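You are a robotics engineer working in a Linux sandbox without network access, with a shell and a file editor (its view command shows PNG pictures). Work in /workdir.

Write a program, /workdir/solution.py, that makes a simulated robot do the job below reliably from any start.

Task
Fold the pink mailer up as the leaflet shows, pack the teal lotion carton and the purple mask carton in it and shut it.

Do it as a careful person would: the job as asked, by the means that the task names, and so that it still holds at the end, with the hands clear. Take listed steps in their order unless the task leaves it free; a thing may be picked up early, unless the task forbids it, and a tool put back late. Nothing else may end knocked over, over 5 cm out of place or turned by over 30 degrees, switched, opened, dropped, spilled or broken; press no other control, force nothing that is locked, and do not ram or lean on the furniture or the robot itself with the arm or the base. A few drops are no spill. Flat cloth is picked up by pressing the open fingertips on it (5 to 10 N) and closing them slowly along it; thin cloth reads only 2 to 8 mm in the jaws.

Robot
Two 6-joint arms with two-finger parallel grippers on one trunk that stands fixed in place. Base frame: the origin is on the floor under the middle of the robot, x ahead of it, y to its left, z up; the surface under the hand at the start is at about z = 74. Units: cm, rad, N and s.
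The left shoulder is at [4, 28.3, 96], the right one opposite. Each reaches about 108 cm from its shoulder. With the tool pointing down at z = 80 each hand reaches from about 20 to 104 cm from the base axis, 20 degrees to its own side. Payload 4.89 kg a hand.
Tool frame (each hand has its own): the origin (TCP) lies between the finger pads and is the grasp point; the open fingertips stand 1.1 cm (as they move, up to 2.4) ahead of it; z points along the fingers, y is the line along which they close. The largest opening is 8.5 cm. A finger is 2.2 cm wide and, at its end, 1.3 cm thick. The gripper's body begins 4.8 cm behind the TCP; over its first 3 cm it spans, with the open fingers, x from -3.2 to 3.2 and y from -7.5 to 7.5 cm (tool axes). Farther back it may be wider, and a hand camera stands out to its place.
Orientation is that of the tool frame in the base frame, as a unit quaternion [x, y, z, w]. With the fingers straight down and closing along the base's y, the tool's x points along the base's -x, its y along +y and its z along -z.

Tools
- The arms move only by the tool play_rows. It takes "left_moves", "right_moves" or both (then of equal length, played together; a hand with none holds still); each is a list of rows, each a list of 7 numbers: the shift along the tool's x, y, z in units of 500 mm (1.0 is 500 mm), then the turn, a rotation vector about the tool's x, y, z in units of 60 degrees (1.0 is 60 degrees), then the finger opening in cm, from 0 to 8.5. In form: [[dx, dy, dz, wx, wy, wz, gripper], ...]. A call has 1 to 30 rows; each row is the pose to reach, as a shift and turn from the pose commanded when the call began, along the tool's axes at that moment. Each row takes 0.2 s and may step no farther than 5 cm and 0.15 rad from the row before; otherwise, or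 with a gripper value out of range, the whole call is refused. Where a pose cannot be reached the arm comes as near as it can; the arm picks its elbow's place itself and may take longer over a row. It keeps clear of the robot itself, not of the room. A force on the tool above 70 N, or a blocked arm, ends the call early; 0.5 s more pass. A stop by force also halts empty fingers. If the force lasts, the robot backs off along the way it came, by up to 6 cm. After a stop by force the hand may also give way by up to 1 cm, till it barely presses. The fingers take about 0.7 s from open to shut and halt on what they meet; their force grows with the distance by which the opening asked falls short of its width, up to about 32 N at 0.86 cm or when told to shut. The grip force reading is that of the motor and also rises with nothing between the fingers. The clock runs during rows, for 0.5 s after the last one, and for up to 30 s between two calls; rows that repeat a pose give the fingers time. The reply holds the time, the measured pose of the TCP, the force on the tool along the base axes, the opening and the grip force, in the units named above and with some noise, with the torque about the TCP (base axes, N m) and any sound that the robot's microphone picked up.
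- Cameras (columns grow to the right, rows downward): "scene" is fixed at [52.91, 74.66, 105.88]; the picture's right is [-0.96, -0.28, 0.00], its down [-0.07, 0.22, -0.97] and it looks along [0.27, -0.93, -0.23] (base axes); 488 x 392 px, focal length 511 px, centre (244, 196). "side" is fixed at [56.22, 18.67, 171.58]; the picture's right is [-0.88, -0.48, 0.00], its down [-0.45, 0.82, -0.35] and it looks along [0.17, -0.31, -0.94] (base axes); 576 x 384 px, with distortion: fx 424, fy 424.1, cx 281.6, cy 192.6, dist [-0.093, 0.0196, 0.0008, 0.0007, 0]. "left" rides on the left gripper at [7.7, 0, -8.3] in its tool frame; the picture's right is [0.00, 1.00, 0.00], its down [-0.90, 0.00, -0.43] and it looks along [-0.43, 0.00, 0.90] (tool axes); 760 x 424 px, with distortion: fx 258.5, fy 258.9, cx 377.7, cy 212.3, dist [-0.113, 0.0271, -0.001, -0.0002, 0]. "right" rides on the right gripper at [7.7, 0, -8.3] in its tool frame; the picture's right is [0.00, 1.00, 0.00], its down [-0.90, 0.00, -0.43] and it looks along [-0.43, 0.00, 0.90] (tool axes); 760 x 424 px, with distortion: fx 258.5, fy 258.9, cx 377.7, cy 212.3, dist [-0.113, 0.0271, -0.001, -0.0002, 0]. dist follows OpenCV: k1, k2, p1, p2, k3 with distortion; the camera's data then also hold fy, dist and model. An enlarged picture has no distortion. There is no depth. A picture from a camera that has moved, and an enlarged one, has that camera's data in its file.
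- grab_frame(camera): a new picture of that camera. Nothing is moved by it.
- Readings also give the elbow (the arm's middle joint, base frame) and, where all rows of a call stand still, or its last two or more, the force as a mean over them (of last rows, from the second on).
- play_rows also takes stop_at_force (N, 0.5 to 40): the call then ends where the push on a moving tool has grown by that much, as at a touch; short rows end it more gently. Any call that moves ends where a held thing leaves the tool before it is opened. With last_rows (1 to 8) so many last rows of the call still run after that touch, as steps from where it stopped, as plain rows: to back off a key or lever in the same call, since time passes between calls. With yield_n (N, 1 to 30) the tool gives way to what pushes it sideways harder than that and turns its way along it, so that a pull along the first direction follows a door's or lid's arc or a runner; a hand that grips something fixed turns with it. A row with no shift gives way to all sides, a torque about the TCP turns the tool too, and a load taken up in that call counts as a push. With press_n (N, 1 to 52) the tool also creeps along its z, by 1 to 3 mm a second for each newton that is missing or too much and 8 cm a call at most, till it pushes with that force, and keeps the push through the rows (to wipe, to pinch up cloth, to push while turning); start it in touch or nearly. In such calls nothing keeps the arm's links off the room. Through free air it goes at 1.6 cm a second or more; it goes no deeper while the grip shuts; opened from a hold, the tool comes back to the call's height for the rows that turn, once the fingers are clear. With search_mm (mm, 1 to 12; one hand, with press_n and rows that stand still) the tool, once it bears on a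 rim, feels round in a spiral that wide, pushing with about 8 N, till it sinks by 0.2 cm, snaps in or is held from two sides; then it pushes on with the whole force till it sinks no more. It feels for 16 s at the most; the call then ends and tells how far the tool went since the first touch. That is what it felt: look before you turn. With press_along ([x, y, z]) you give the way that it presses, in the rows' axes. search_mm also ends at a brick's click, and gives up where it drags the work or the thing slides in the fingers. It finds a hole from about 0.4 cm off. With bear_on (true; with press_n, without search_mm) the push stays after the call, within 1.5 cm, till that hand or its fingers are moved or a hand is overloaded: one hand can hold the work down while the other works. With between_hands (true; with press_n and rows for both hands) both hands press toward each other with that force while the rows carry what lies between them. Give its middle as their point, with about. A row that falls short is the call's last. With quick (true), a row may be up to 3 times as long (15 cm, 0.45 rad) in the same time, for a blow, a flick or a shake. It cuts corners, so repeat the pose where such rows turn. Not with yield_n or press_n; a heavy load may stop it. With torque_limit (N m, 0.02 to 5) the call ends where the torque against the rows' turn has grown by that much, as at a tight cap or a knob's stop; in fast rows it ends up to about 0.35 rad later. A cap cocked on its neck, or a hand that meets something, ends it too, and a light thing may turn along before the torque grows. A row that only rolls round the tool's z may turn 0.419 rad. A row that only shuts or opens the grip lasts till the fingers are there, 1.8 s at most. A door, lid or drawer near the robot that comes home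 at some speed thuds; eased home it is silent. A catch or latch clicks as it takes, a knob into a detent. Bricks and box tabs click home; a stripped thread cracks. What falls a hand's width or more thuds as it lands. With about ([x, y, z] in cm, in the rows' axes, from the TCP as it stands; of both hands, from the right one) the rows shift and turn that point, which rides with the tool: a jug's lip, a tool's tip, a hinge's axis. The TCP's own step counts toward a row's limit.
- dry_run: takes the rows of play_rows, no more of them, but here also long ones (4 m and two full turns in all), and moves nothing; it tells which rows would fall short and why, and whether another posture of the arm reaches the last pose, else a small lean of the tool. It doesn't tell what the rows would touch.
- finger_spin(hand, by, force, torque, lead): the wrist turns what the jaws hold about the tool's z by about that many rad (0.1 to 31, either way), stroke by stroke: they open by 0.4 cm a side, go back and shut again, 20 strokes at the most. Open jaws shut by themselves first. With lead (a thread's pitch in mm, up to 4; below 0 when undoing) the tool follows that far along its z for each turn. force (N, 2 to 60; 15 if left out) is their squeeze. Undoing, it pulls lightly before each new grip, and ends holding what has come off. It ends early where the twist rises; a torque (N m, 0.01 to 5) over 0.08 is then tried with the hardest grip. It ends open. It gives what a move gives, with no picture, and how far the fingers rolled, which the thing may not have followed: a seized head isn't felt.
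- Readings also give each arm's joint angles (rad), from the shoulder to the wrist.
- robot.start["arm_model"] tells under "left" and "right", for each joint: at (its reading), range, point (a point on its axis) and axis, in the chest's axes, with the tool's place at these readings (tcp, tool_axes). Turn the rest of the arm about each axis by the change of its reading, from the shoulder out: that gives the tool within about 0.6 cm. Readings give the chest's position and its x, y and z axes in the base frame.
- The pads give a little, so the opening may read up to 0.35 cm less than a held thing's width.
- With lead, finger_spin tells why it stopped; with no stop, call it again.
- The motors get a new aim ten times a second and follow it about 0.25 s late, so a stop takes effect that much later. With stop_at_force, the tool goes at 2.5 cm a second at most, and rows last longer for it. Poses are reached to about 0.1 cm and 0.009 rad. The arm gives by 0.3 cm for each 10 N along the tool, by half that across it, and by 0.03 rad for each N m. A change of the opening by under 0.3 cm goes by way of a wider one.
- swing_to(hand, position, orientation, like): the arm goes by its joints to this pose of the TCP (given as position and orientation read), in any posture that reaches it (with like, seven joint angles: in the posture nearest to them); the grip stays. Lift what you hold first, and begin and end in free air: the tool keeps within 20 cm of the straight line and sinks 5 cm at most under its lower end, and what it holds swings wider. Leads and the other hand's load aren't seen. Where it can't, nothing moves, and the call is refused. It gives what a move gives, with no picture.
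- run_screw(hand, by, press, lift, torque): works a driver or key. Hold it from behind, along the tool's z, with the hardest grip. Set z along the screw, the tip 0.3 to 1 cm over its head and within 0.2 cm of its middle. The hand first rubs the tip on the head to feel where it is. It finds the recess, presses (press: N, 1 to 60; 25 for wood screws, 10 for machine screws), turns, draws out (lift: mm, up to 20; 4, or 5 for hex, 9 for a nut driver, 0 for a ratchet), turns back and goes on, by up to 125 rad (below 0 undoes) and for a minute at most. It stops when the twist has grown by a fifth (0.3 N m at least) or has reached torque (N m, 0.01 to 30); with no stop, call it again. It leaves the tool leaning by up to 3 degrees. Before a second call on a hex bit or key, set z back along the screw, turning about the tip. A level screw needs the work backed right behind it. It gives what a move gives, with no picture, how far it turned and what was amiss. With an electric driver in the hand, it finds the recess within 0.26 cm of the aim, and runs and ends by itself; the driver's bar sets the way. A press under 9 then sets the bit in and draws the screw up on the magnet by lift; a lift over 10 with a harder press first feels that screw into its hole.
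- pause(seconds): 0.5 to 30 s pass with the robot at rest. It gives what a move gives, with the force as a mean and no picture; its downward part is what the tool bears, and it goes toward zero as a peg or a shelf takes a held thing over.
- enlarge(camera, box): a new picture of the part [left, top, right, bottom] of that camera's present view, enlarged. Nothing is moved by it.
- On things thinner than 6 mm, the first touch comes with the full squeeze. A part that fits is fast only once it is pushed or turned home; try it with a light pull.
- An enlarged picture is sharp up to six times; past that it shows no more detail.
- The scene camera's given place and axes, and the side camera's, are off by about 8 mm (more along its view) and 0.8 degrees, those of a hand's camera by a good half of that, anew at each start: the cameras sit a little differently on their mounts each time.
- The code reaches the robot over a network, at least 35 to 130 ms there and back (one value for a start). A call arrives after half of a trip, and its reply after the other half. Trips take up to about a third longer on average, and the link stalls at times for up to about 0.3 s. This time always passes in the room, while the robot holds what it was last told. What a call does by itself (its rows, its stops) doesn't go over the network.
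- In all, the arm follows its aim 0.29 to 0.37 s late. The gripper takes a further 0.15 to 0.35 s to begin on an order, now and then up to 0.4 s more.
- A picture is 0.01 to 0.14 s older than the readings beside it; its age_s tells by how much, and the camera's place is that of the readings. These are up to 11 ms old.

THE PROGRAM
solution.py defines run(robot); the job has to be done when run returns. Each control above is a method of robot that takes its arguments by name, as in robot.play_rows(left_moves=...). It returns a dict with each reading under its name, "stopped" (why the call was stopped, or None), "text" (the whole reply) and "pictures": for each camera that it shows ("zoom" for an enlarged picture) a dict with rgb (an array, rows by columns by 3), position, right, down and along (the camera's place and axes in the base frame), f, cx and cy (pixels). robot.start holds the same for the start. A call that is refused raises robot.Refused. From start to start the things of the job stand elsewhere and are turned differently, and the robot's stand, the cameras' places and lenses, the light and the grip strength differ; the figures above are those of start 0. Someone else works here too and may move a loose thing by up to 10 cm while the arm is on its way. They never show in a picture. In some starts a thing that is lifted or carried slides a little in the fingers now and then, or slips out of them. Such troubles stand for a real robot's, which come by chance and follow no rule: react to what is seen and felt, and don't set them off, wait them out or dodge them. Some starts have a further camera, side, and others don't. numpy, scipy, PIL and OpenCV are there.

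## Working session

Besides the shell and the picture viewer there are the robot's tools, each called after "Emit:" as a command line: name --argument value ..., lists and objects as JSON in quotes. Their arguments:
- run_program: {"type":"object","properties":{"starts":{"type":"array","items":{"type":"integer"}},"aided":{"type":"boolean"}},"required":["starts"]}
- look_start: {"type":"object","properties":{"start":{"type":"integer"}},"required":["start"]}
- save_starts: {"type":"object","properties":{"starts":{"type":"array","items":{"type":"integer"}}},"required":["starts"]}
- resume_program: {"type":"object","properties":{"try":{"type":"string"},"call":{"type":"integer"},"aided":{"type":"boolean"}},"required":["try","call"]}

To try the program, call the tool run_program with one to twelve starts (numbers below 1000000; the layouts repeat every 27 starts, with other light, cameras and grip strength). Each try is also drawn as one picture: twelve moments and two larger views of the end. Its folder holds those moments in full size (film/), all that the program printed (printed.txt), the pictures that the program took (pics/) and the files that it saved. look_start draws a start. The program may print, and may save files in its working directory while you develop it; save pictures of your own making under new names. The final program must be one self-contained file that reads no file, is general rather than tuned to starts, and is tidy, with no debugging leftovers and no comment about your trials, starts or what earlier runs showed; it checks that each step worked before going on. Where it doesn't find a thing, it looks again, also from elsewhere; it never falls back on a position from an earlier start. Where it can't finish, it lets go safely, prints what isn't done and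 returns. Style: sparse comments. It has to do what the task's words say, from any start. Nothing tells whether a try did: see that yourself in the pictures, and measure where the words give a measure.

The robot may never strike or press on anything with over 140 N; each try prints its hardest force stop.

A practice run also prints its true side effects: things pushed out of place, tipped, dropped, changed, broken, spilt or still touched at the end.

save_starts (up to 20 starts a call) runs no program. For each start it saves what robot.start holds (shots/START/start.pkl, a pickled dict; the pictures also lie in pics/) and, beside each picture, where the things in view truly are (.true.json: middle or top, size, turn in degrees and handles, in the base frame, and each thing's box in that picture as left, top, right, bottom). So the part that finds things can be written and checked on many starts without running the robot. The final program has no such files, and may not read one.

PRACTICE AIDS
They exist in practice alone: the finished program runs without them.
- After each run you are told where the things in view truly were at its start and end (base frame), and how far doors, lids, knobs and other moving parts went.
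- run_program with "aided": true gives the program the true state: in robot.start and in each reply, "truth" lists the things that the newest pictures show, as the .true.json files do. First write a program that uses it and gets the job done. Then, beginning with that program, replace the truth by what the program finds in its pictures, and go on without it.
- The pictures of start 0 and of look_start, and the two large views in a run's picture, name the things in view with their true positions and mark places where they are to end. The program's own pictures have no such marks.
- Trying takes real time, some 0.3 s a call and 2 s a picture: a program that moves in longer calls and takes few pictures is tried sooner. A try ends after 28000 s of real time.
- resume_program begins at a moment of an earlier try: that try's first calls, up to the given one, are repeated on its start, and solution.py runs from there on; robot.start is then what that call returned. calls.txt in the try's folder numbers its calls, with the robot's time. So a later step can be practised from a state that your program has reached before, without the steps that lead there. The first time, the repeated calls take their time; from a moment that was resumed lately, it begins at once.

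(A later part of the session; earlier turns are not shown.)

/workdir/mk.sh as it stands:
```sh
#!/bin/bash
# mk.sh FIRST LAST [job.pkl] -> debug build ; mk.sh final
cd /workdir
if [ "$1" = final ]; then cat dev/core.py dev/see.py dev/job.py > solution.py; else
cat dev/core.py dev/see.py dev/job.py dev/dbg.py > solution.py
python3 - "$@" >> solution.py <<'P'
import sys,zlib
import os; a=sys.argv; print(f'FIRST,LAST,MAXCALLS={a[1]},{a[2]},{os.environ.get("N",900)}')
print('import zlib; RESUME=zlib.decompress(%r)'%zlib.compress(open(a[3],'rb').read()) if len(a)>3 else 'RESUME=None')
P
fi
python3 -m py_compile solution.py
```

```bash
cd /workdir; sed -n 1,380p dev/job.py
```

```text
SURVEY = [((22, 62, 37), (-90, 10, 0)), ((22, 76, 34), (0, 0, 90)), ((22, 76, 34), (0, 0, -90))]
SECOND_SURVEY = [((36, 60, 40), (-90, 15, 0)), ((13, 64, 41), (-90, 15, 0)), ((34, 72, 37), (0, 0, 90))]
PRESS_POINTS = [(18.5, 0), (-18.5, 0), (12, 0), (-12, 0), (0, -8.5), (6, -8.5), (-6, -8.5), (0, 23.5),
                (5, 18.5), (-5, 18.5), (0, 13), (6, 8), (-6, 8), (6, 0), (-6, 0)]
MIDDLE = (0, 4.5, 0)
FREE = {'x': 9, 'y': 9, 'yaw': 20}
ROLLED = {'outer': 90, 'top': 84, 'inner': 96, 'front ear': 90, 'back ear': 90}


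def within_reach(side, p):
    return np.hypot(p[0] - 4, p[1] + 28.3 * side) < 91


def on_side(side, angles):
    return {f'{HAND[side]} {part}': angle for part, angle in angles.items()}


def looseness(state):
    """How far each entry of the mailer's state may be from what is expected."""
    spread = dict(FREE)
    for wall in ('front', 'back'):
        if state.get(wall):
            spread[wall] = 8
            spread.update({f'{h} {wall} ear': 12 for h in HANDS if not state.get(h + ' outer')})
    if state.get('back'):
        spread.update({part: 12 if abs(state.get(part, 0)) > 20 else 2 for part in ('lid', 'flap', 'left wing', 'right wing')})
    spread.update({h + ' outer': 4 for h in HANDS if state.get(h + ' outer')})
    return spread


def near(a, b, distance, angle):
    return np.linalg.norm((a.origin - b.origin)[:2]) < distance and abs(wrap(a.yaw - b.yaw)) < angle


class Job:
    def __init__(self, robot):
        self.robot, self.arms = robot, Arms(robot)
        self.cameras = {h: Camera() for h in HANDS}
        self.top, self.spot, self.mailer, self.leaflet, self.cartons = 74., None, None, None, {}

    # Looking

    def look(self, *hands):
        return [View(self.robot.grab_frame(camera=h)['pictures'][h], self.cameras[h]) for h in hands or HANDS]

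    def tour(self, stops):
        views, floor = [], Place([0, 0, self.top])
        for point, lean in stops:
            self.arms.both(*([tip(floor.on(side).at(*point), floor.on(side).tool(*lean))] for side in HAND), step=4.5, settle=2)
            views += self.look()
        return views

    def survey(self):
        """Find the blank, calibrate both hand cameras on its outline, then find the rest."""
        anywhere = {'x': 78, 'y': 0, 'z': self.top, 'yaw': 0}
        for stops in (SURVEY, SECOND_SURVEY, SURVEY):
            views = self.tour(stops)
            for camera in self.cameras.values():
                camera.mount = np.zeros(6)
            guess = search(MAILER, views, anywhere, np.arange(52, 102, 2.5), np.arange(-40, 41, 2.5), np.arange(0, 360, 10))
            self.mailer, quality = fit(MAILER, views, guess, FREE, calibrate=True)
            self.edge = table_edge(views, self.top)
            if quality > .65 and self.edge:
                break
        else:
            raise Trouble('the flat mailer or the table edge is not found')
        self.see_leaflet(views)
        known = Plan.cover(MAILER, self.mailer)
        for carton in (TEAL, PURPLE):
            self.cartons[carton] = anywhere
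            self.find_carton(carton, views)
            known |= Plan.cover(carton, self.cartons[carton])
        self.clutter = Plan.clutter(views, self.top, known) & (Plan.x > self.edge + 1)
        blocked = Plan.y[self.clutter & (Plan.x < self.edge + 28) & (Plan.distance(known) > 4)]
        right, left = blocked[blocked < -15].max(initial=-75), blocked[blocked > 15].min(initial=75)
        centre = np.clip(0, right + 41, left - 41) if left - right > 82 else (left + right) / 2
        self.spot = Place([self.edge + 7.6, centre, self.top], -90)
        self.reversed = Place([max(self.edge + 12.5, 69), centre, self.top], 90)

    def see_leaflet(self, views):
        guess = self.leaflet or {'x': self.edge + 43, 'y': 0, 'z': self.top, 'yaw': -90}
        xs, ys = (np.arange(-r, r + 1, 1.5) for r in ((12, 12) if self.leaflet else (19.5, 42)))
        guess = search(LEAFLET, views, guess, guess['x'] + xs, guess['y'] + ys, np.arange(-135, -44, 5))
        found, quality = fit(LEAFLET, views, guess, FREE)
        if quality > .5:
            self.leaflet = found
        return quality > .5

    def see_carton(self, carton, views, radius):
        state = self.cartons[carton]
        for wide in (False, True):
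            if wide:
                xs, ys = (np.arange(max(state[k] - radius, a), min(state[k] + radius, b), 1.5) for k, a, b in (('x', 50, 112), ('y', -62, 62)))
                state = search(carton, views, state, xs, ys, np.arange(0, 180, 15))
            found, quality = fit(carton, views, state, FREE, reaches=(9, 6, 4, 3, 3))
            if quality > .45 and agreement(carton, views, found) > 12:
                self.cartons[carton] = found
                return True
        return False

    def find_carton(self, carton, views):
        if not (self.see_carton(carton, views, 70) or any(self.see_carton(carton, self.tour(s), 70) for s in (SECOND_SURVEY, SURVEY))):
            raise Trouble(f'the {carton.name} is not found')

    def see_mailer(self, views, options=({},), radius=14):
        """Fit each set of crease angles and keep the one that the pictures bear out, the first if in doubt."""
        for wide in (False, True):
            fits = []
            for option in options:
                guess = {**self.mailer, **option}
                if wide:
                    steps = np.arange(-radius, radius + 1, 2.)
                    guess = search(MAILER, views, guess, guess['x'] + steps, guess['y'] + steps, guess['yaw'] + np.arange(-48, 49, 6))
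                state, quality = fit(MAILER, views, guess, looseness(guess))
                fits.append((agreement(MAILER, views, state) + 4 * (not fits), quality, state))
            _, quality, state = max(fits, key=lambda f: f[0])
            if quality > .55:
                self.mailer = state
                return True
        return False

    def locate(self, *options):
        """Stand by and find the mailer; from elsewhere if that fails."""
        self.stand_by()
        self.views = self.look()
        if not self.see_mailer(self.views, options or ({},)):
            self.views = self.tour(SECOND_SURVEY)
            self.stand_by()
            if not self.see_mailer(self.views, options or ({},), 24):
                raise Trouble('the mailer is not found in the shape expected')
        return place_of(self.mailer)

    def confirm(self, *hands):
        """The mailer's place once it is held; it must not have been moved since the last look."""
        before = place_of(self.mailer)
        if not self.see_mailer(self.look(*hands)):
            return before
        if not near(before, place_of(self.mailer), 1.6, 6):
            raise Trouble('the mailer has moved')
        return place_of(self.mailer)

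    # Common moves

    def stand_by(self):
        frames = [self.spot.on(side) for side in HAND]
        self.arms.both(*([tip(f.at(25, -8, 22), f.tool(-20, 25))] for f in frames), settle=2)

    def retreat(self):
        """Let go and back both hands out along their fingers, then up."""
        arms = self.arms
        for hand in sorted(HANDS, key=lambda h: -arms.aim[h][0][2]):
            p, R = arms.pose(hand)
            arms.aim[hand] = p, R, arms.aim[hand][2]
            if .1 < arms.opening(hand) < 6:
                arms.move({hand: [(p, R, max(arms.opening(hand) + 1, 2.5))]}, settle=2)
            out = backed(arms.aim[hand], 7)
            arms.move({hand: [out, shifted(out, UP * np.clip(self.top + 26 - out[0][2], 0, 16))]}, step=2)

    def persist(self, what, step, done, tries=3):
        for _ in range(tries):
            try:
                step()
            except Trouble as trouble:
                print(f'{what}: {trouble}')
                self.retreat()
            if done():
                return
        raise Trouble(f'could not {what}')

    # Cartons

    def grasps(self, carton, state, leans):
        for lean in leans:
            for yaw in sorted((wrap(state['yaw']), wrap(state['yaw'] + 180)), key=abs):
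                for side in sorted(HAND, key=lambda s: s * state['y']):
                    if abs(yaw) < 125:
                        yield HAND[side], yaw, lean

    def grasp_pose(self, carton, state, yaw, lean):
        frame = place_of({**state, 'yaw': yaw - 90})
        return tip(frame.at(0, -max(lean - 15, 0) / 8, .35 + 1.1 * sin(lean)), frame.tool(-90, lean), carton.width)

    def choose_grasp(self, carton, state, leans):
        for hand, yaw, lean in self.grasps(carton, state, leans):
            pose = self.grasp_pose(carton, state, yaw, lean)
            if self.arms.reaches(hand, shifted(pose, 9 * UP), pose):
                return hand, yaw, lean

    def pick(self, carton, leans):
        """Take the carton across its width; gives the hand and the tool's lean."""
        arms, wide = self.arms, min(carton.width + 3, OPEN)
        state = self.cartons[carton]
        grasp = self.choose_grasp(carton, state, leans)
        if not grasp:
            raise Trouble(f'the {carton.name} is out of reach')
        hand, yaw, lean = grasp
        pose = (*self.grasp_pose(carton, state, yaw, lean)[:2], wide)
        arms.go(hand, shifted(pose, UP * 20 - 5 * vec(1, 0, 0)), shifted(pose, 9 * UP), settle=2)
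        self.see_carton(carton, self.look(hand), 14)
        now = self.cartons[carton]
        yaw += (now['yaw'] - yaw + 90) % 180 - 90
        if np.hypot(now['x'] - state['x'], now['y'] - state['y']) > 2 or abs(yaw - grasp[1]) > 15:
            raise Trouble(f'the {carton.name} has moved')
        pose = (*self.grasp_pose(carton, now, yaw, lean)[:2], wide)
        arms.go(hand, shifted(pose, 3 * UP), step=2.5)
        arms.ease(hand, pose)
        if abs(arms.grip(hand, carton.width - 1) - carton.width) > .55:
            arms.grip(hand, wide)
            raise Trouble(f'the {carton.name} is not in the fingers')
        arms.shift(hand, 3.5 * UP, step=1.5, carrying=True)
        return hand, lean

    def work_zone(self):
        """Table cells over which the blank and the fingers will pass."""
        x, y = Plan.x - self.edge, Plan.y - self.spot.origin[1]
        zone = (np.abs(y) < 36) & (x < 12) | (np.hypot(x - 9.5, y) < 24.5)
        blank = place_of(self.mailer)
        for _ in range(8):
            way = self.plan_stroke(blank, self.reversed)[0]
            for blank in way:
                zone |= Plan.cover(MAILER, state_of(blank))
            if near(blank, self.reversed, 1, 2):
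                break
        return zone

    def park(self, carton, zone):
        arms, state = self.arms, self.cartons[carton]
        room = np.minimum(Plan.distance(zone) - 1.5, Plan.distance(self.clutter) - 5.5)
        if self.leaflet:
            x, y = Plan.local(place_of(self.leaflet))
            room = np.minimum(room, np.maximum(np.abs(x) - LEAFLET.width / 2, -y) - 10)
        for other in set(self.cartons) - {carton}:
            room = np.minimum(room, Plan.distance(Plan.cover(other, self.cartons[other])) - 4)
        spots = [{**state, 'x': self.edge + x, 'y': y, 'yaw': 0} for x in range(12, 27, 2) for y in range(-58, 59, 2)]
        spots.sort(key=lambda s: np.hypot(s['x'] - state['x'], s['y'] - state['y']) - 30 * min(room[Plan.cover(carton, s)].min(), 0))
        hand, lean = self.pick(carton, (carton.lean, 20, 30))
        spot = next((s for s in spots[:12] if arms.reaches(hand, self.grasp_pose(carton, s, 0, min(lean, carton.lean)))), spots[0])
        pose = (*self.grasp_pose(carton, spot, 0, lean)[:2], arms.aim[hand][2])
        arms.go(hand, shifted(pose, 3.5 * UP), shifted(pose, 1.5 * UP), step=2.5, carrying=True)
        arms.touch(hand, pose)
        self.cartons[carton] = spot
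        arms.grip(hand, carton.width + 2)
        arms.shift(hand, 14 * UP)

    def clear_way(self):
        """Move aside each carton that is in the way or too far off to be taken for packing."""
        for carton in self.cartons:
            def clear():
                state = self.cartons[carton]
                return (Plan.distance(self.work_zone())[Plan.cover(carton, state)].min() > .5
                        and self.choose_grasp(carton, state, [carton.lean]))

            def moved():
                self.locate()
                self.find_carton(carton, self.views)
                return clear()

            if not clear():
                self.persist(f'move the {carton.name} aside', lambda: self.park(carton, self.work_zone()), moved, 4)

    def put_in(self, carton):
        """The teal carton goes on the floor against the back wall, the purple one across it."""
        arms = self.arms
        hand, _ = self.pick(carton, [carton.lean])
        side, grip = -1 if hand == 'left' else 1, arms.aim[hand][2]
        y, z, lean, roll = (.4, .78, 10, 0) if carton is TEAL else (-.5, 4.1, 20, 90)

        def at(frame, x, y, z):
            return (*tip(frame.at(x, y, z), frame.tool(-90, lean, roll), carton.width)[:2], grip)

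        frame = place_of(self.mailer).on(side)
        arms.go(hand, at(frame, 23, -1, 4.5), at(frame, 17, -1, 8.3), step=2.5, settle=2, carrying=True)
        self.see_mailer(self.look(HAND[-side]))
        frame = place_of(self.mailer).on(side)
        arms.go(hand, at(frame, 17, -1, 8.3), at(frame, 0, -1, 8.3), at(frame, 0, y, 7.8), step=2, carrying=True)
        arms.touch(hand, at(frame, 0, y, z), step=.6)
        if arms.pose(hand)[0][2] > at(frame, 0, y, z + .9)[0][2]:
            raise Trouble(f'the {carton.name} does not go in')
        arms.grip(hand, carton.width + 1)
        arms.go(hand, backed(arms.aim[hand], 2), backed(arms.aim[hand], 12), step=2)

    def is_inside(self, carton, box):
        frame = box.on(-1 if box.origin[1] > 0 else 1)
        hand = HAND[frame.side]
        self.arms.go(hand, tip(frame.at(2, 1, 26), frame.tool(-90, 10)), settle=2)
        view, = self.look(hand)
        x, y = np.meshgrid(np.arange(-7.75, 8, .5), np.arange(-4.75, 5, .5))
        opening = box.origin + np.dstack([x, y, 0 * x + 6.2]) @ box.axes.T
        return sample(view.colours[carton.colour][0], view.project(opening)).sum() / 4 > 6

    def pack(self, carton):
        def packed():
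            if self.is_inside(carton, self.locate()):
                return True
            self.find_carton(carton, self.views)

        self.see_carton(carton, self.views, 14)
        self.persist(f'pack the {carton.name}', lambda: self.put_in(carton), packed, 4)
        del self.cartons[carton]

    # Moving the mailer

    def plan_stroke(self, blank, goal):
        """Largest part of the way to the goal that two fingertips pressed on the blank can slide it."""
        start, end, turn = blank.at(*MIDDLE), goal.at(*MIDDLE), wrap(goal.yaw - blank.yaw)
        if np.linalg.norm(end - start) > 5 and abs(turn) > 15:
            turn = 0.
        best = None
        for part in np.linspace(1, .1, 10):
            if abs(turn * part) > 62:
                continue
            way = []
            for t in np.linspace(0, part, 9):
                yaw = blank.yaw + turn * t
                way.append(Place(start + (end - start) * t - rz(yaw) @ MIDDLE, yaw))
            tracks = [np.array([w.at(x, y, CARD) for w in way]) for x, y in PRESS_POINTS]
            tracks = [t for t in tracks if t[:, 0].min() > self.edge + 2.5 and t[:, 0].max() < self.edge + 30]
            for a in [t for t in tracks if all(within_reach(-1, p) for p in t)]:
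                for b in [t for t in tracks if all(within_reach(1, p) for p in t)]:
                    span = np.linalg.norm(a[0] - b[0])
                    score = part * min(span, 34) ** 1.5 + .01 * span
                    if (a - b)[:, 1].min() > 15 and (best is None or score > best[0]):
                        best = score, way, (a, b), turn * part
        if best is None:
            raise Trouble('the blank is out of reach')
        return best[1:]

    def slide(self, goal):
        arms, blank = self.arms, place_of(self.mailer)
        way, tracks, turn = self.plan_stroke(blank, goal)
        ways = []
        for side, track in zip(HAND, tracks):
            rolls = np.linspace(-turn / 2, turn / 2, len(track)) * side
            ways.append([against(p, UP, self.spot.on(side).tool(-45, 24, r)) for p, r in zip(track, rolls)])
        arms.both(*([shifted(w[0], 11 * UP)] for w in ways), settle=2)
        self.confirm()
        arms.both(*([shifted(w[0], 2.5 * UP)] for w in ways), step=2.5)
        if arms.move({h: [shifted(w[0], .6 * UP)] for h, w in zip(HANDS, ways)}, step=1, stop_at_force=5):
            raise Trouble('something lies on the blank')
        arms.both(*([shifted(w[0], -1.1 * UP)] for w in ways), step=.4, settle=1)
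        arms.both(*([shifted(p, -1.1 * UP) for p in w[1:]] for w in ways), step=1, settle=1)
        self.mailer.update(state_of(way[-1]))
        arms.both(*([shifted(w[-1], rise * UP) for rise in (0, .8, 2, 10)] for w in ways))

    def catch(self):
        """Where along the leaflet the blank is caught under it, and how deep."""
        if self.leaflet:
            x, y, _ = place_of(self.leaflet).local(MAILER.rim(self.mailer)).T
            under = (np.abs(x) < LEAFLET.width / 2) & (y > 0)
            if under.any():
                return np.average(x[under], weights=y[under]), y[under].max()

    def push_leaflet(self):
        """One hand pins the blank while the other pushes the leaflet's stand off it."""
        arms, board, (along, depth) = self.arms, place_of(self.leaflet), self.catch()
        board = Place(board.at(np.clip(along, -18, 18), 0, 0), board.yaw)
        side = -1 if board.origin[1] > 0 else 1
        pusher, holder = HAND[side], HAND[-side]
        x, y = Plan.local(board)
        firm = (Plan.distance(~Plan.cover(MAILER, self.mailer)) > 2.5) & (Plan.x > self.edge + 2)
        point = Plan.grid[firm][np.argmin((2 * np.abs(x) + np.abs(y + 18))[firm])]
        hold = against(vec(*point, self.top + CARD), UP, board.on(-side).tool(0, 50, -90))
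        normal, height = board.dir(0, -sin(LEAFLET.slope), cos(LEAFLET.slope)), 2.
        push = against(board.at(0, height * cos(LEAFLET.slope), .4 + height * sin(LEAFLET.slope)), normal, board.on(side).tool(-60, 42))
        arms.go(holder, shifted(hold, 10 * UP), shifted(hold, 1 * UP), settle=1)
        arms.bear(holder, 28)
        self.confirm(pusher)
        arms.go(pusher, shifted(push, board.dir(0, -3, 9)), shifted(push, board.dir(0, -2, 0)), step=2.5, settle=1)
        for k in np.linspace(0, depth + 1.2, 6):
            arms.touch(pusher, shifted(push, board.dir(0, k, 0)), newtons=30, step=.5)
        arms.go(pusher, backed(arms.aim[pusher], 4), shifted(backed(arms.aim[pusher], 6), 10 * UP), step=2.5)
        self.lift_off(holder)

    def free_blank(self):
        """Draw a caught leaflet forward with the blank, so that it ends where it stood once pushed off."""
        def free():
            self.locate()
            self.see_leaflet(self.views) or self.see_leaflet(self.tour(SURVEY[:1]))
```

```bash
cd /workdir; sed -n 380,720p dev/job.py; cat dev/dbg.py; cat lg.sh
```

```text
            self.see_leaflet(self.views) or self.see_leaflet(self.tour(SURVEY[:1]))
            return not self.catch()

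        if self.catch():
            (along, depth), blank = self.catch(), place_of(self.mailer)
            draw = (depth + 1.2) * (1 - abs(along) / LEAFLET.width)
            self.slide(Place(blank.origin - place_of(self.leaflet).dir(0, draw, 0), blank.yaw))
            if not free():
                self.persist('free the blank from the leaflet', self.push_leaflet, free)

    def bring_to_edge(self):
        def in_place():
            blank = self.locate()
            off = blank.origin - self.reversed.origin
            self.see_leaflet(self.views)
            for carton in self.cartons:
                self.see_carton(carton, self.views, 12)
            return abs(wrap(blank.yaw - self.reversed.yaw)) < 6 and abs(off[0]) < 1.5 and abs(off[1]) < 2.5

        def stroke():
            self.clear_way()
            self.free_blank()
            self.slide(self.reversed)

        if not in_place():
            self.persist('slide the blank to the edge', stroke, in_place, 8)

    def carry(self):
        """Carry the mailer by its upright tuck flap to where its front wall overhangs the table."""
        arms, box, goal = self.arms, place_of(self.mailer), self.spot
        side = -1 if box.origin[1] > 0 else 1
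        hand, turn = HAND[side], wrap(goal.yaw - box.yaw)
        if abs(turn) > 150 and turn * side > 0:
            turn -= 360 * side
        rolls = [wrap(box.yaw + k) for k in (0, 180)]
        R = rz(min(rolls, key=lambda r: max(abs(r), abs(r + turn)) - .3 * side * r)) @ DOWN
        flap = MAILER.point(self.mailer, 'flap', 0, 26.5)
        arms.go(hand, shifted(arms.aim[hand], 6 * UP), tip(flap + 6 * UP, R, OPEN), tip(flap + 1 * UP, R, OPEN))
        arms.ease(hand, tip(flap - 3.2 * UP, R, OPEN))
        self.pinch(hand)
        held = box.local(arms.aim[hand][0])
        way = [(Place(goal.origin, box.yaw + turn * t).at(*held) + 1.2 * UP, rz(turn * t) @ R, SHUT) for t in np.linspace(0, 1, 2 + int(abs(turn) / 16))]
        arms.go(hand, shifted(arms.aim[hand], 1.2 * UP), *way, shifted(way[-1], -1.2 * UP), step=1.6, turn=.1, settle=1, carrying=True)
        self.mailer.update(state_of(goal))
        arms.grip(hand, OPEN)
        arms.shift(hand, 7 * UP)

    def put_in_place(self, depth=3.5, angle=9):
        def in_place():
            off = place_of(self.mailer).origin - self.spot.origin
            return abs(off[0]) < depth and abs(off[1]) < 3.5 and abs(wrap(self.mailer['yaw'] - self.spot.yaw)) < angle

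        if not in_place():
            self.persist('carry the mailer into place', self.carry, lambda: self.locate() and in_place(), 4)
        return place_of(self.mailer)

    # Holding

    def pinch(self, hand):
        if not .1 < self.arms.grip(hand, SHUT) < .7:
            raise Trouble('the card is not between the fingers')

    def hold_front(self, side, slack=3., height=2.8, opening=4.5):
        """The hand opposite the working side pinches the front wall and presses the box down."""
        box = self.put_in_place()
        arms, frame, hand = self.arms, box.on(side), HAND[-side]
        pose = (*tip(frame.at(-2.7, -5.15, height), frame.tool(180, 30, -90), 4.5)[:2], opening)
        pose = swung(pose, box.at(0, -5.15, .12), box.dir(1, 0, 0), slack)
        lean = frame.dir(0, -6.1 * cos(min(self.mailer['front'] + slack, 90)), 0)
        arms.go(hand, shifted(backed(pose, 10), frame.dir(0, -1, 0)), shifted(backed(pose, 5), lean), step=2.5)
        arms.ease(hand, shifted(backed(pose, 2), lean), pose)
        self.pinch(hand)
        arms.bear(hand, 14)
        return self.confirm(HAND[side]).on(side)

    def hold_top(self, side):
        """Two fingertips press on a side wall's outer edge, clear of the lid."""
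        arms, frame, hand = self.arms, self.put_in_place().on(side), HAND[side]
        pose = tip(frame.at(9.45, -1.2, 6.2), frame.tool(0, 18, 90), 5)
        arms.go(hand, shifted(pose, frame.dir(4, 0, 8)), shifted(pose, .8 * UP), step=2.5, settle=1)
        arms.bear(hand, 20)
        return self.confirm(HAND[-side]).on(-side)

    def lift_off(self, hand):
        pose = self.arms.aim[hand]
        self.arms.go(hand, shifted(pose, .8 * UP), shifted(pose, 2 * UP), shifted(backed(pose, 6), 8 * UP))

    def let_go(self, hand, opening=4.5):
        self.arms.grip(hand, opening)
        self.arms.go(hand, backed(self.arms.aim[hand], 9), step=2.5)

    # Folding

    def fold_wall(self, wall):
        """Lift the near wall where it overhangs the table and crease it well past upright."""
        arms, side = self.arms, -1 if self.mailer['y'] > 0 else 1
        pusher, holder = HAND[side], HAND[-side]
        length, x, low, overlap, turn = (21.45, -4.5, 56, 2.4, 180) if wall == 'back' else (6.05, -6.3, 35, 1.8, 0)
        frame = Place(place_of(self.mailer).origin, self.mailer['yaw'] - turn, side)
        hold = against(frame.at(-13.4, 2.3, CARD), UP, frame.tool(180, 56, 90))
        arms.go(holder, shifted(hold, 10 * UP), shifted(hold, 1 * UP), settle=1)
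        arms.bear(holder, 22)
        frame = Place(self.confirm(pusher).origin, self.mailer['yaw'] - turn, side)

        def push(angle, radius):
            normal = frame.dir(0, -sin(angle), -cos(angle))
            point = frame.at(x, -5.15 - radius * cos(angle), .12 + radius * sin(angle)) + normal * .12
            return against(point, normal, frame.tool(-90, np.interp(angle, [35, 80, 95, 150], [35, low, low, 35])))

        far = length - overlap + .9
        under = shifted(push(0, far), -(1.45 * overlap + 1.2) * UP)
        before = shifted(under, frame.dir(0, -3.5, 0))
        arms.go(pusher, shifted(before, 14 * UP), before, settle=1)
        arms.ease(pusher, under)
        arms.go(pusher, *[push(a, far) for a in (0, 15, 30, 45, 60, 75, 85)], *[push(a, 4.4) for a in range(90, 140, 8)], step=1.4)
        arms.go(pusher, push(165, 4.4), step=.4)
        arms.wait(10)
        arms.go(pusher, *[push(a, 4.4) for a in np.linspace(165, 70, 6)], backed(push(70, 4.4), 6), step=1.2)
        self.lift_off(holder)

    def raise_wall(self, wall):
        def fold():
            if wall == 'front':
                self.put_in_place(.7, 4)
            elif not self.mailer.get(wall):
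                self.bring_to_edge()
            self.fold_wall(wall)

        def upright():
            ears = {f'{h} {wall} ear': -12 for h in HANDS}
            self.locate(*[{wall: a, **ears} for a in (88, 70, 45)], {wall: 0, **dict.fromkeys(ears, 0)})
            return self.mailer[wall] > 80

        self.persist(f'fold the {wall} wall up', fold, upright)

    def fold_ears(self, frame):
        arms, hand = self.arms, HAND[frame.side]

        def push(end, angle, radius=3.2):
            normal = frame.dir(sin(angle), end * cos(angle), 0)
            point = frame.at(8.49 + radius * cos(angle), end * (5.3 - radius * sin(angle)), 2.7) + normal * .12
            if end < 0:
                return against(point, normal, frame.tool(-20, 12))
            toward, lean, roll = (np.interp(angle, [-40, 20, 60, 100, 140], v) for v in
                                  ([0, 0, -30, -60, -70], [42, 40, 28, 20, 20], [90, 90, 60, 25, 0]))
            return against(point, normal, frame.tool(toward, lean, roll))

        start = shifted(push(1, -30), frame.dir(0, 2, 0))
        outside = shifted(start, frame.dir(6, 0, 2))
        arms.go(hand, shifted(outside, frame.dir(3, -6, 6)), outside, start, step=2.5)
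        arms.go(hand, *[push(1, a) for a in np.linspace(-30, 152, 13)], step=.8)
        arms.wait(5)
        arms.go(hand, *[push(1, a) for a in (140, 120, 100, 80)], shifted(push(1, 75), frame.dir(2, 0, 0)), step=1.2)
        start = shifted(push(-1, -30), frame.dir(0, -2, 0))
        arms.go(hand, shifted(arms.aim[hand], frame.dir(0, -2, 7)), shifted(start, 7 * UP), start, step=2.5)
        arms.go(hand, *[push(-1, a) for a in np.linspace(-30, 152, 13)], step=.8)
        arms.wait(5)
        out = shifted(push(-1, 75), frame.dir(1.5, 0, 0))
        arms.go(hand, *[push(-1, a) for a in (140, 120, 100, 80)], out, shifted(out, frame.dir(2, 0, 7)), step=1.5)

    def turn_ears_in(self, side):
        def fold():
            self.fold_ears(self.hold_front(side))
            self.let_go(HAND[-side])

        def folded():
            self.locate(*[on_side(side, {'front ear': a, 'back ear': b}) for a in (85, 20) for b in (85, 20)])
            return min(self.mailer[f'{HAND[side]} {wall} ear'] for wall in ('front', 'back')) > 60

        self.persist(f'fold the {HAND[side]} ears in', fold, folded)

    def right_back_wall(self, frame):
        """Push the lid from behind until the back wall stands upright."""
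        arms, hand = self.arms, HAND[frame.side]

        def push(angle):
            normal = frame.dir(0, sin(angle), -cos(angle))
            return against(frame.at(10.8, 5.15 + 11 * cos(angle), 11 * sin(angle)) + normal * .12, normal, frame.tool(0, 50, 90))

        outside = frame.dir(5, 0, 2)
        arms.go(hand, shifted(push(58), outside), push(58), *[push(a) for a in (70, 80, 90, 96)], step=2.5, settle=1)
        arms.go(hand, push(80), shifted(push(80), outside), step=2.5)

    def roll_side(self, frame):
        """Raise the side wall, roll its inner wall over and press the tab into its slot."""
        arms, hand, holder = self.arms, HAND[frame.side], HAND[-frame.side]

        def lead(x, z, lean, grip):
            """Pose with the tip of the finger nearer the box at (x, z)."""
            R = rotv(np.cross(UP, frame.dir(1, 0, 0)) * np.radians(lean)) @ frame.tool(-90, 10)
            return tip(frame.at(x, -.6, z) + frame.dir(cos(lean), 0, -sin(lean)) * (grip / 2 + .375), R, grip)

        def raising(angle):
            lean, grip = np.interp(angle, [20, 90], [45, 28]), np.interp(angle, [45, 90], [0, 5.5])
            return lead(8.82 + 10.2 * cos(angle) + .5 * sin(angle), .12 + 10.2 * sin(angle) - .3 * cos(angle), lean, grip)

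        def tucking(angle):
            lean, first = np.interp(angle, [0, 90, 135, 170], [28, 22, 12, 0]), min(angle, 90)
            gap = .12 + .375 * abs(cos(angle + lean))
            x = 8.82 - .68 * sin(first) - 4.1 * sin(angle) + gap * cos(angle)
            z = 6.22 + .68 * cos(first) + 4.1 * cos(angle) + gap * sin(angle)
            return lead(x, z + np.interp(angle, [150, 180], [.2, 1.]), lean, 5.5 if angle < 70 else min(5.5, (9.05 - x) / cos(lean) - .375))

        level = (*arms.pose(holder), SHUT)
        pivot = frame.at(-8.9 if self.mailer.get(holder + ' outer') else -21.5, 0, 0)
        tilt = np.degrees(5.6 / np.linalg.norm(frame.at(21.6, 0, 0) - pivot))
        half, full = (swung(level, pivot, np.cross(frame.dir(1, 0, 0), UP), a) for a in (tilt / 2, tilt))
        under = lead(19.4, 2.5, 45, SHUT)
        outside = shifted(under, frame.dir(5.5, 0, 0))
        arms.go(hand, shifted(outside, 8 * UP), outside)
        arms.go(holder, half, full, step=.6, settle=1)
        arms.go(hand, under, step=1.5)
        arms.go(holder, half, level, step=.6)
        arms.bear(holder, 16)
        arms.go(hand, *[raising(a) for a in range(20, 91, 10)], step=1.2)
        for part in ((15, 30, 45), (60, 75, 90), (105, 120, 135), (145, 155), (165, 172), (180,)):
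            arms.go(hand, *[tucking(a) for a in part], step=.5, settle=2)
        arms.grip(hand, .4)
        arms.shift(hand, -1.5 * UP, step=.3, settle=2)
        arms.grip(hand, 3)
        arms.shift(hand, 8 * UP, step=2)

    def lock_side(self, side):
        def roll():
            frame = self.hold_front(side)
            if not self.mailer.get(HAND[-side] + ' outer'):
                self.right_back_wall(frame)
            self.roll_side(frame)
            self.let_go(HAND[-side])

        def locked():
            others = [(0, 0, 0), (40, 0, 0), (50, 40, 40), (75, 50, 50)]
            self.locate(on_side(side, ROLLED), *[on_side(side, dict(zip(ROLLED, angles))) for angles in others])
            return self.mailer[HAND[side] + ' inner'] == ROLLED['inner']

        self.persist(f'lock the {HAND[side]} side wall', roll, locked)

    def fold_wing(self, frame):
        arms, hand = self.arms, HAND[frame.side]

        def push(angle, radius=4.3):
            normal = frame.dir(sin(angle), cos(angle), 0)
            point = frame.at(7.7 + radius * cos(angle), np.interp(angle, [100, 170], [4.8, 5.6]) - radius * sin(angle), 11.6) + normal * .12
            toward, lean, roll = (np.interp(angle, [0, 20, 60, 100, 150], v) for v in
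                                  ([0, 0, -25, -60, -85], [50, 46, 34, 26, 28], [90, 90, 60, 25, 0]))
            return against(point, normal, frame.tool(toward, lean, roll))

        start = shifted(push(0), frame.dir(0, 2.6, 0))
        outside = shifted(start, frame.dir(5, 0, 2))
        arms.go(hand, shifted(outside, frame.dir(3, -4, 4)), outside, start, step=2.5)
        for part in np.linspace(0, 180, 18).reshape(6, 3):
            arms.go(hand, *[push(a) for a in part], step=.8)
        arms.wait(4)
        out = shifted(push(85), frame.dir(2, 0, 0))
        arms.go(hand, *[push(a) for a in (160, 140, 120, 100, 85)], out, shifted(out, frame.dir(4, -3, 5)), step=1.2)

    def turn_wing_in(self, side):
        name = HAND[side] + ' wing'

        def fold():
            self.fold_wing(self.hold_front(side, -1.5, 3.9, 2.8))
            self.let_go(HAND[-side], 2.5)

        self.persist(f'fold the {name} in', fold, lambda: self.locate(*[{name: a} for a in (96, 60, 25, 0)]) and self.mailer[name] > 84)

    def fold_flap(self, frame):
        arms, hand = self.arms, HAND[frame.side]
        pinch = tip(frame.at(1.5, 5.2, 18.4), frame.tool(0, 0, 90), 7)
        arms.go(hand, shifted(pinch, frame.dir(8, -4, 8)), shifted(pinch, 6 * UP), pinch, step=2.5, settle=1)
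        self.pinch(hand)
        way = [swung(arms.aim[hand], frame.at(0, 5.2, 16.2), frame.on(1).dir(1, 0, 0), a) for a in np.linspace(0, 96, 13)]
        arms.go(hand, *way, turn=.1)
        arms.wait(8)
        arms.go(hand, *way[:6:-1], turn=.1)
        self.let_go(hand, 5)

    def shut_lid(self, frame):
        arms, hand = self.arms, HAND[frame.side]

        def jaws(lid, flap=None, lean=0.):
            """One fingertip on the lid behind the flap's crease, the other on the flap or wide open."""
            crease = vec(5.3 - 9.96 * sin(lid), 6.22 + 9.96 * cos(lid))
            back, grip = crease + vec(2.4 * sin(lid) + .12 * cos(lid), .12 * sin(lid) - 2.4 * cos(lid)), OPEN
            if flap is not None:
                a = lid + flap
                span = back - crease - vec(.12 * cos(a) - 3.4 * sin(a), .12 * sin(a) + 3.4 * cos(a))
                lean, grip = np.degrees(np.arctan2(span[1], span[0])), np.linalg.norm(span)
            return tip(frame.at(0, *(back - grip / 2 * vec(cos(lean), sin(lean)))), frame.tool(-90, lean, 90), grip)

        start = jaws(-10, lean=-10)
        arms.go(hand, shifted(arms.aim[hand], 6 * UP), shifted(start, 9 * UP), start, step=2.5)
        arms.go(hand, *[jaws(a, lean=-12) for a in range(0, 51, 10)], step=.8)
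        for part in ((45, 60, 75), (90, 100, 110)):
            arms.go(hand, *[jaws(50, a) for a in part], step=.5, turn=.07, settle=1)
        arms.go(hand, jaws(55, 110), jaws(60, 110), jaws(65, 108), step=.5, turn=.07, settle=1)
        arms.go(hand, jaws(66, lean=20), *[jaws(a, lean=10) for a in (72, 80, 86, 91)], step=.5, turn=.07)
        arms.wait(10)
        arms.go(hand, shifted(arms.aim[hand], 2 * UP), shifted(arms.aim[hand], 10 * UP), step=1)

    def close(self):
        def shut():
            side = 1 if self.mailer['y'] > 0 else -1
            frame = self.hold_top(side)
            self.fold_flap(frame)
            self.shut_lid(frame)
            self.lift_off(HAND[side])

        def is_shut():
            self.locate(*[{'lid': a, 'flap': b} for a, b in ((90, 88), (75, 80), (50, 55), (25, 55), (0, 55), (0, 0))])
            return self.mailer['lid'] > 84

        self.persist('shut the lid', shut, is_shut)

    def steps(self):
        yield 'find the things', self.survey
        for wall in ('back', 'front'):
            yield f'fold the {wall} wall up', lambda: self.raise_wall(wall)
        for side in (1, -1):
            yield f'fold the {HAND[side]} ears in', lambda: self.turn_ears_in(side)
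        for side in (-1, 1):
            yield f'lock the {HAND[side]} side wall', lambda: self.lock_side(side)
        for carton in (TEAL, PURPLE):
            yield f'pack the {carton.name}', lambda: self.pack(carton)
        for side in (1, -1):
            yield f'fold the {HAND[side]} wing in', lambda: self.turn_wing_in(side)
        yield 'shut the lid', self.close


def run(robot):
    job = Job(robot)
    steps = job.steps()
    for what, step in steps:
        try:
            step()
        except (Trouble, robot.Refused) as trouble:
            print(f'Stopped: {trouble}. Not done: ' + ', '.join([what] + [later for later, _ in steps]) + '.')
            job.retreat()
            return
    print('The mailer is folded, packed and shut.')


# ---- debug layer
import sys as _sys, pickle as _pickle, time as _time
np.set_printoptions(precision=2, suppress=True, linewidth=170)
_LOG=open('log.txt','w',buffering=1); _T={}; _CALLS=[0]
_SH={'front wall':'F','back wall':'B','lid':'L','tuck flap':'T','right front ear':'rfe','left front ear':'lfe','right back ear':'rbe','left back ear':'lbe','right outer wall':'ro','left outer wall':'lo','right wall top':'rt','left wall top':'lt','right inner wall':'ri','left inner wall':'li','left lid wing':'lw','right lid wing':'rw'}
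_ME={'front':'F','back':'B','lid':'L','flap':'T','right front ear':'rfe','left front ear':'lfe','right back ear':'rbe','left back ear':'lbe','right outer':'ro','left outer':'lo','right top':'rt','left top':'lt','right inner':'ri','left inner':'li','left wing':'lw','right wing':'rw'}
def _log(*a): print(*a,file=_LOG)
def _truth(r):
    t=r.get('truth') or []
    if isinstance(t,dict): t=t.get('things',t)
    return {x['name'].replace('pink mailer ',''):x for x in t}
def _tstr(T):
    m=T.get('pink mailer')
    return (f"{m['centre']} {m['yaw']:.0f} t{m['tilt']:.0f} " if m else '')+' '.join(f"{s}={T[k]['now']:.0f}" for k,s in _SH.items() if k in T and abs(T[k]['now'])>.9)
def _cstr(T): return ' '.join(f"{k[:4]}{v['centre']}{v['yaw']:.0f}t{v['tilt']:.0f}" for k,v in T.items() if 'carton' in k)
def _where():
    f=_sys._getframe(2)
    while f and not isinstance(f.f_locals.get('self'),Job): f=f.f_back
    return f'{f.f_code.co_name}:{f.f_lineno}' if f else '?'
class _Spy:
    def __init__(s,r): s._r=r; s.start=r.start; s.Refused=r.Refused
    def __getattr__(s,n):
        def call(**k):
            if _CALLS[0]>MAXCALLS: raise SystemExit('call limit')
            _CALLS[0]+=1; r=getattr(s._r,n)(**k); T=_truth(r)
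            if n=='grab_frame': _T.update(T)
            elif n=='dry_run': _log(f'#{_CALLS[0]} dry',_where(),*k,r['text'][:110].replace('\n',' '))
            elif n!='enlarge':
                w=_where(); f=' '.join(f"{h[0]}F{np.round(r.get(h+'_mean force',r[h+'_ft_force']),0)}g{r[h+'_opening']:.2f}" for h in HANDS)
                z=' '.join(f"{h[0]}{np.round(r[h+'_position'],1)}" for h in HANDS if h+'_moves' in k)
                _log(f"#{_CALLS[0]} t{r['time']:.0f} {w} {z} {f} | {_tstr(T)}",_cstr(T) if w[:3] in('pic','par','put') else '',r.get('heard') or '',('STOP '+r['stopped'][:90]) if r['stopped'] else '',*[x[:60] for x in r if 'reach' in x])
            return r
        return call
_fit=fit; _Q=[]
def fit(shape,views,guess,spread,*a,**k):
    st,q=_fit(shape,views,guess,spread,*a,**k); _Q.append(round(q,2)); return st,q
def _mstr(m): return f"[{m['x']:.2f} {m['y']:.2f}] {wrap(m['yaw']):.1f} "+' '.join(f"{s}={m[k]:.0f}" for k,s in _ME.items() if abs(m.get(k,0))>.9)
def _wrap(name,after):
    old=getattr(Job,name)
    def new(self,*a,**k):
        _Q.clear(); t=_time.time(); r=old(self,*a,**k); after(self,r,a,_time.time()-t); return r
    setattr(Job,name,new)
def _m(self,r,a,dt):
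    _log(f'  SEE {r} n{len(a[0])} q{_Q} {dt:.1f}s',_mstr(self.mailer),'\n   TRUE',_tstr(_T))
def _c(self,r,a,dt):
    c=self.cartons[a[0]]; t=_T.get(a[0].name,{})
    _log(f"  SEE {a[0].colour} {r} q{_Q} [{c['x']:.2f} {c['y']:.2f}] {c['yaw']:.1f} TRUE",t.get('centre'),t.get('yaw'))
_wrap('see_leaflet',lambda s,r,a,dt:_log('  LEAF',r,_Q,s.leaflet and _mstr(s.leaflet),s.catch())); _wrap('see_mailer',_m); _wrap('see_carton',_c)
_wrap('survey',lambda s,r,a,dt:_log('  SURVEY',_Q,_mstr(s.mailer),'edge',round(s.edge,2),'centre',s.spot.origin[1],*[c.mount for c in s.cameras.values()]))
_print=print; _NP=[0]
def print(*a,**k):
    _print(*a,**k)
    if 'file' not in k: _print('PRINT',*a,file=_LOG)
def _save(job,k):
    d={n:v for n,v in job.__dict__.items() if n in('top','mailer','edge','clutter','leaflet')}
    d['cams']={h:(c.mount,c.white) for h,c in job.cameras.items()}; d['cartons']={c.colour:v for c,v in job.cartons.items()}
    d['spot']=job.spot and (job.spot.origin,job.reversed.origin); _pickle.dump(d,open(f'job{k}.pkl','wb'))
_run=run
def run(robot):
    steps=Job.steps
    def some(job):
        if RESUME:
            d=_pickle.loads(RESUME); cams=d.pop('cams'); job.__dict__.update(d)
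            for h,(m,w) in cams.items(): job.cameras[h].mount,job.cameras[h].white=m,w
            job.cartons={c:d['cartons'][c.colour] for c in (TEAL,PURPLE) if c.colour in d['cartons']}
            job.spot,job.reversed=Place(d['spot'][0],-90),Place(d['spot'][1],90); job.locate()
        for k,(what,step) in enumerate(steps(job)):
            if FIRST<=k<=LAST:
                _save(job,k); _log(f'=== step {k} {what} after call {_CALLS[0]}'); yield what,step
        _save(job,LAST+1)
    Job.steps=some
    _run(_Spy(robot))
#!/bin/bash
# lg.sh [pattern] [run dir] -> filtered log of the latest run
d=${2:-$(ls -d /workdir/runs/* | tail -1)}; echo $d; grep -E "${1:-.}" $d/log.txt | cut -c1-${W:-210}
```

View /workdir/start0/pics/000_side.png

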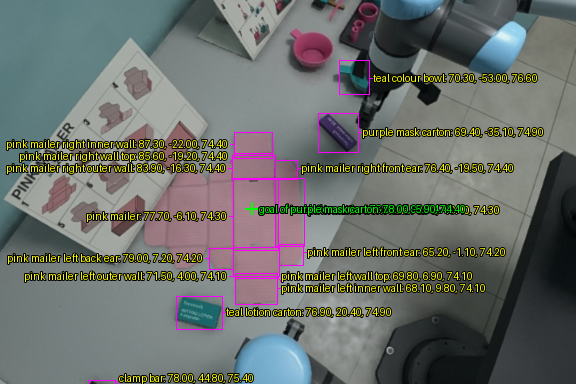

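View /workdir/start0/pics/000_scene.png

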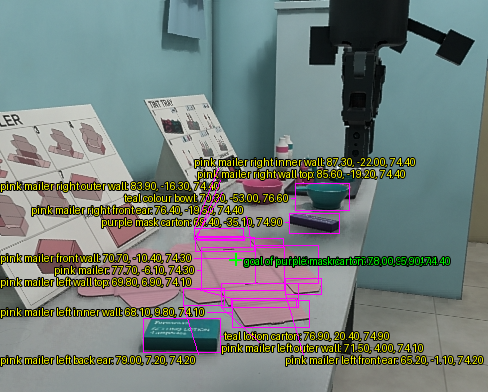

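```bash
cd /workdir; N=260 ./mk.sh 0 4
```

```text
(no output)
```

Emit:
run_program --starts '[5,9]' --aided true

```text
start 5: the program ran to its end; ended at 286 s after 111 calls; force stops 0; side effects: none; picture: runs/041_start5/film.png
truly, at the start (base frame, cm): pink mailer middle [76.1, -19.8, 74.1], turned 76.0 degrees; teal lotion carton middle [84.9, 19.5, 74.9], turned -20.0 degrees; pink mailer inside top [75.7, -19.7, 74.3], turned 76.0 degrees; purple mask carton middle [84.9, -42.8, 74.9], turned -107.0 degrees; pink mailer right lid wing middle [62.6, -6.3, 74.1], turned to 0.0 degrees (shut 90.0, open 0.0); pink mailer right back ear middle [70.8, -7.5, 74.1], turned to 0.0 degrees (shut 90.0, open 0.0); pink mailer right inner wall middle [80.5, -1.8, 74.1], turned to -0.0 degrees (shut 90.0, open 0.0); pink mailer right wall top middle [79.7, -5.0, 74.1], turned to -0.0 degrees (shut 90.0, open 0.0); pink mailer left lid wing middle [58.0, -25.6, 74.1], turned to 0.0 degrees (shut 90.0, open 0.0); pink mailer tuck flap middle [52.9, -14.2, 74.1], turned to -0.0 degrees (shut 90.0, open 0.0); pink mailer lid middle [60.3, -16.0, 74.1], turned to -0.0 degrees (shut 90.0, open 0.0); pink mailer right outer wall middle [78.9, -8.3, 74.1], turned to -0.0 degrees (shut 90.0, open 0.0); pink mailer left back ear middle [65.7, -28.4, 74.1], turned to 0.0 degrees (shut 90.0, open 0.0); pink mailer back wall middle [68.1, -17.9, 74.1], turned to -0.0 degrees (shut 90.0, open 0.0); pink mailer left inner wall middle [71.7, -37.9, 74.1], turned to -0.0 degrees (shut 90.0, open 0.0); pink mailer left wall top middle [72.5, -34.7, 74.1], turned to -0.0 degrees (shut 90.0, open 0.0)
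truly, at the end (base frame, cm): pink mailer middle [62.2, -1.9, 74.1], turned -86.0 degrees; teal lotion carton middle [84.9, 19.5, 74.9], turned -20.0 degrees; pink mailer inside top [62.6, -1.9, 74.3], turned -86.0 degrees; purple mask carton middle [84.9, -42.8, 74.9], turned -107.0 degrees; pink mailer left lid wing middle [68.7, 8.5, 85.1], turned to 0.1 degrees (shut 90.0, open 0.0); pink mailer left inner wall middle [61.0, 16.7, 74.2], turned to 0.1 degrees (shut 90.0, open 0.0); pink mailer right inner wall middle [63.4, -20.4, 74.3], turned to 0.1 degrees (shut 90.0, open 0.0); pink mailer left front ear middle [58.5, 7.1, 77.2], turned to 72.4 degrees (shut 90.0, open 0.0); pink mailer right lid wing middle [70.0, -11.3, 85.1], turned to 0.2 degrees (shut 90.0, open 0.0); pink mailer left wall top middle [61.3, 13.4, 74.2], turned to 1.0 degrees (shut 90.0, open 0.0); pink mailer right front ear middle [59.6, -11.1, 77.2], turned to 75.9 degrees (shut 90.0, open 0.0); pink mailer right wall top middle [63.1, -17.1, 74.2], turned to 1.0 degrees (shut 90.0, open 0.0); pink mailer left outer wall middle [61.5, 10.0, 74.2], turned to 0.0 degrees (shut 90.0, open 0.0); pink mailer right outer wall middle [62.9, -13.8, 74.2], turned to 0.6 degrees (shut 90.0, open 0.0); pink mailer left back ear middle [65.1, 7.0, 77.4], turned to 85.7 degrees (shut 90.0, open 0.0); pink mailer right back ear middle [66.2, -10.3, 77.4], turned to 85.0 degrees (shut 90.0, open 0.0)
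truly, parts that move: pink mailer right lid wing turns from 90 (shut) to 0 (open) degrees: 0 at the start, 0 to 0.2 on the way, 0.2 at the end; pink mailer right back ear turns from 90 (shut) to 0 (open) degrees: 0 at the start, -27.9 to 147.5 on the way, 85 at the end; pink mailer right inner wall turns from 90 (shut) to 0 (open) degrees: -0 at the start, -0 to 0.3 on the way, 0.1 at the end; pink mailer right wall top turns from 90 (shut) to 0 (open) degrees: -0 at the start, -0.3 to 1.3 on the way, 1 at the end; pink mailer left lid wing turns from 90 (shut) to 0 (open) degrees: 0 at the start, 0 to 0.1 on the way, 0.1 at the end; pink mailer tuck flap turns from 90 (shut) to 0 (open) degrees: -0 at the start, -0 to 2.3 on the way, 0.7 at the end; pink mailer lid turns from 90 (shut) to 0 (open) degrees: -0 at the start, -0.2 to 7.8 on the way, 0.5 at the end; pink mailer right outer wall turns from 90 (shut) to 0 (open) degrees: -0 at the start, -0.1 to 0.6 on the way, 0.6 at the end
The mailer is folded, packed and shut.

start 9: the program crashed; ended at 466 s after 261 calls; force stops 3, the hardest at 70 N; side effects: care box flap is still touched; picture: runs/041_start9/film.png
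truly, at the start (base frame, cm): pink mailer middle [70.0, 9.9, 74.1], turned -53.0 degrees; teal lotion carton middle [65.0, 31.5, 74.9], turned -19.0 degrees; pink mailer inside top [70.3, 10.2, 74.3], turned -53.0 degrees; purple mask carton middle [69.7, -20.4, 74.9], turned -178.0 degrees; pink mailer left back ear middle [69.8, 23.4, 74.1], turned to 0.0 degrees (shut 90.0, open 0.0); pink mailer left inner wall middle [58.7, 24.7, 74.1], turned to -0.0 degrees (shut 90.0, open 0.0); pink mailer left wall top middle [60.7, 22.1, 74.1], turned to -0.0 degrees (shut 90.0, open 0.0); pink mailer left outer wall middle [62.7, 19.4, 74.1], turned to -0.0 degrees (shut 90.0, open 0.0); pink mailer left lid wing middle [76.8, 27.7, 74.1], turned to 0.0 degrees (shut 90.0, open 0.0); pink mailer left front ear middle [57.0, 13.6, 74.1], turned to -0.0 degrees (shut 90.0, open 0.0); pink mailer back wall middle [76.5, 14.9, 74.1], turned to -0.0 degrees (shut 90.0, open 0.0); pink mailer lid middle [82.9, 19.8, 74.1], turned to -0.0 degrees (shut 90.0, open 0.0); pink mailer front wall middle [63.5, 5.0, 74.1], turned to 0.0 degrees (shut 90.0, open 0.0); pink mailer tuck flap middle [89.0, 24.5, 74.1], turned to -0.0 degrees (shut 90.0, open 0.0); pink mailer right front ear middle [70.1, -3.5, 74.1], turned to -0.0 degrees (shut 90.0, open 0.0); pink mailer right back ear middle [82.9, 6.3, 74.1], turned to 0.0 degrees (shut 90.0, open 0.0)
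truly, at the end (base frame, cm): pink mailer middle [61.6, 7.1, 74.1], turned -90.0 degrees; teal lotion carton middle [71.3, 35.9, 74.9], turned 0.0 degrees; pink mailer inside top [62.0, 7.1, 74.3], turned -90.0 degrees; purple mask carton middle [73.0, -20.0, 74.9], turned 180.0 degrees; pink mailer tuck flap middle [67.1, 7.1, 92.9], turned to 0.8 degrees (shut 90.0, open 0.0); pink mailer lid middle [67.0, 7.1, 85.2], turned to 0.9 degrees (shut 90.0, open 0.0); pink mailer right lid wing middle [67.0, -2.8, 85.2], turned to 0.5 degrees (shut 90.0, open 0.0); pink mailer left lid wing middle [67.0, 17.0, 85.2], turned to 0.8 degrees (shut 90.0, open 0.0); pink mailer back wall middle [66.8, 7.1, 77.2], turned to 88.3 degrees (shut 90.0, open 0.0); pink mailer right back ear middle [67.2, -3.6, 77.0], turned to -9.6 degrees (shut 90.0, open 0.0); pink mailer left back ear middle [67.2, 17.8, 77.0], turned to -9.6 degrees (shut 90.0, open 0.0); pink mailer right outer wall middle [61.6, -4.8, 74.2], turned to 0.0 degrees (shut 90.0, open 0.0); pink mailer left outer wall middle [61.6, 19.0, 74.2], turned to 0.1 degrees (shut 90.0, open 0.0); pink mailer front wall middle [53.4, 7.1, 74.2], turned to 0.2 degrees (shut 90.0, open 0.0); pink mailer right wall top middle [61.6, -8.2, 74.2], turned to -0.2 degrees (shut 90.0, open 0.0); pink mailer left wall top middle [61.6, 22.4, 74.2], turned to 1.1 degrees (shut 90.0, open 0.0)
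truly, parts that move: pink mailer left back ear turns from 90 (shut) to 0 (open) degrees: 0 at the start, -22.9 to 0.7 on the way, -9.6 at the end; pink mailer left inner wall turns from 90 (shut) to 0 (open) degrees: -0 at the start, -0 to 0.4 on the way, 0.2 at the end; pink mailer left wall top turns from 90 (shut) to 0 (open) degrees: -0 at the start, -0.3 to 1.3 on the way, 1.1 at the end; pink mailer left outer wall turns from 90 (shut) to 0 (open) degrees: -0 at the start, -0.1 to 0.2 on the way, 0.1 at the end; pink mailer left lid wing turns from 90 (shut) to 0 (open) degrees: 0 at the start, 0 to 0.9 on the way, 0.8 at the end; pink mailer left front ear turns from 90 (shut) to 0 (open) degrees: -0 at the start, -0 to 0.7 on the way, 0.7 at the end; pink mailer back wall turns from 90 (shut) to 0 (open) degrees: -0 at the start, -0.1 to 146.1 on the way, 88.3 at the end; pink mailer lid turns from 90 (shut) to 0 (open) degrees: -0 at the start, -0.1 to 7.8 on the way, 0.9 at the end
slide the blank to the edge: a move was stopped: stopped in row 4 (right hand): the force on the tool passed its limit at 70 N (the readings are from after the stop); the commanded pose is now the measured one
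slide the blank to the edge: a move was stopped: stopped in row 5 (right hand): the force on the tool passed its limit at 70 N (the readings are from after the stop); the commanded pose is now the measured one
slide the blank to the edge: a move was stopped: stopped in row 17 (right hand): the force on the tool passed its limit at 70 N (the readings are from after the stop); the commanded pose is now the measured one
fold the back wall up: a move was stopped: out of reach
fold the back wall up: a move was stopped: out of reach
fold the front wall up: could not carry the mailer into place
fold the front wall up: could not carry the mailer into place
call limit
```

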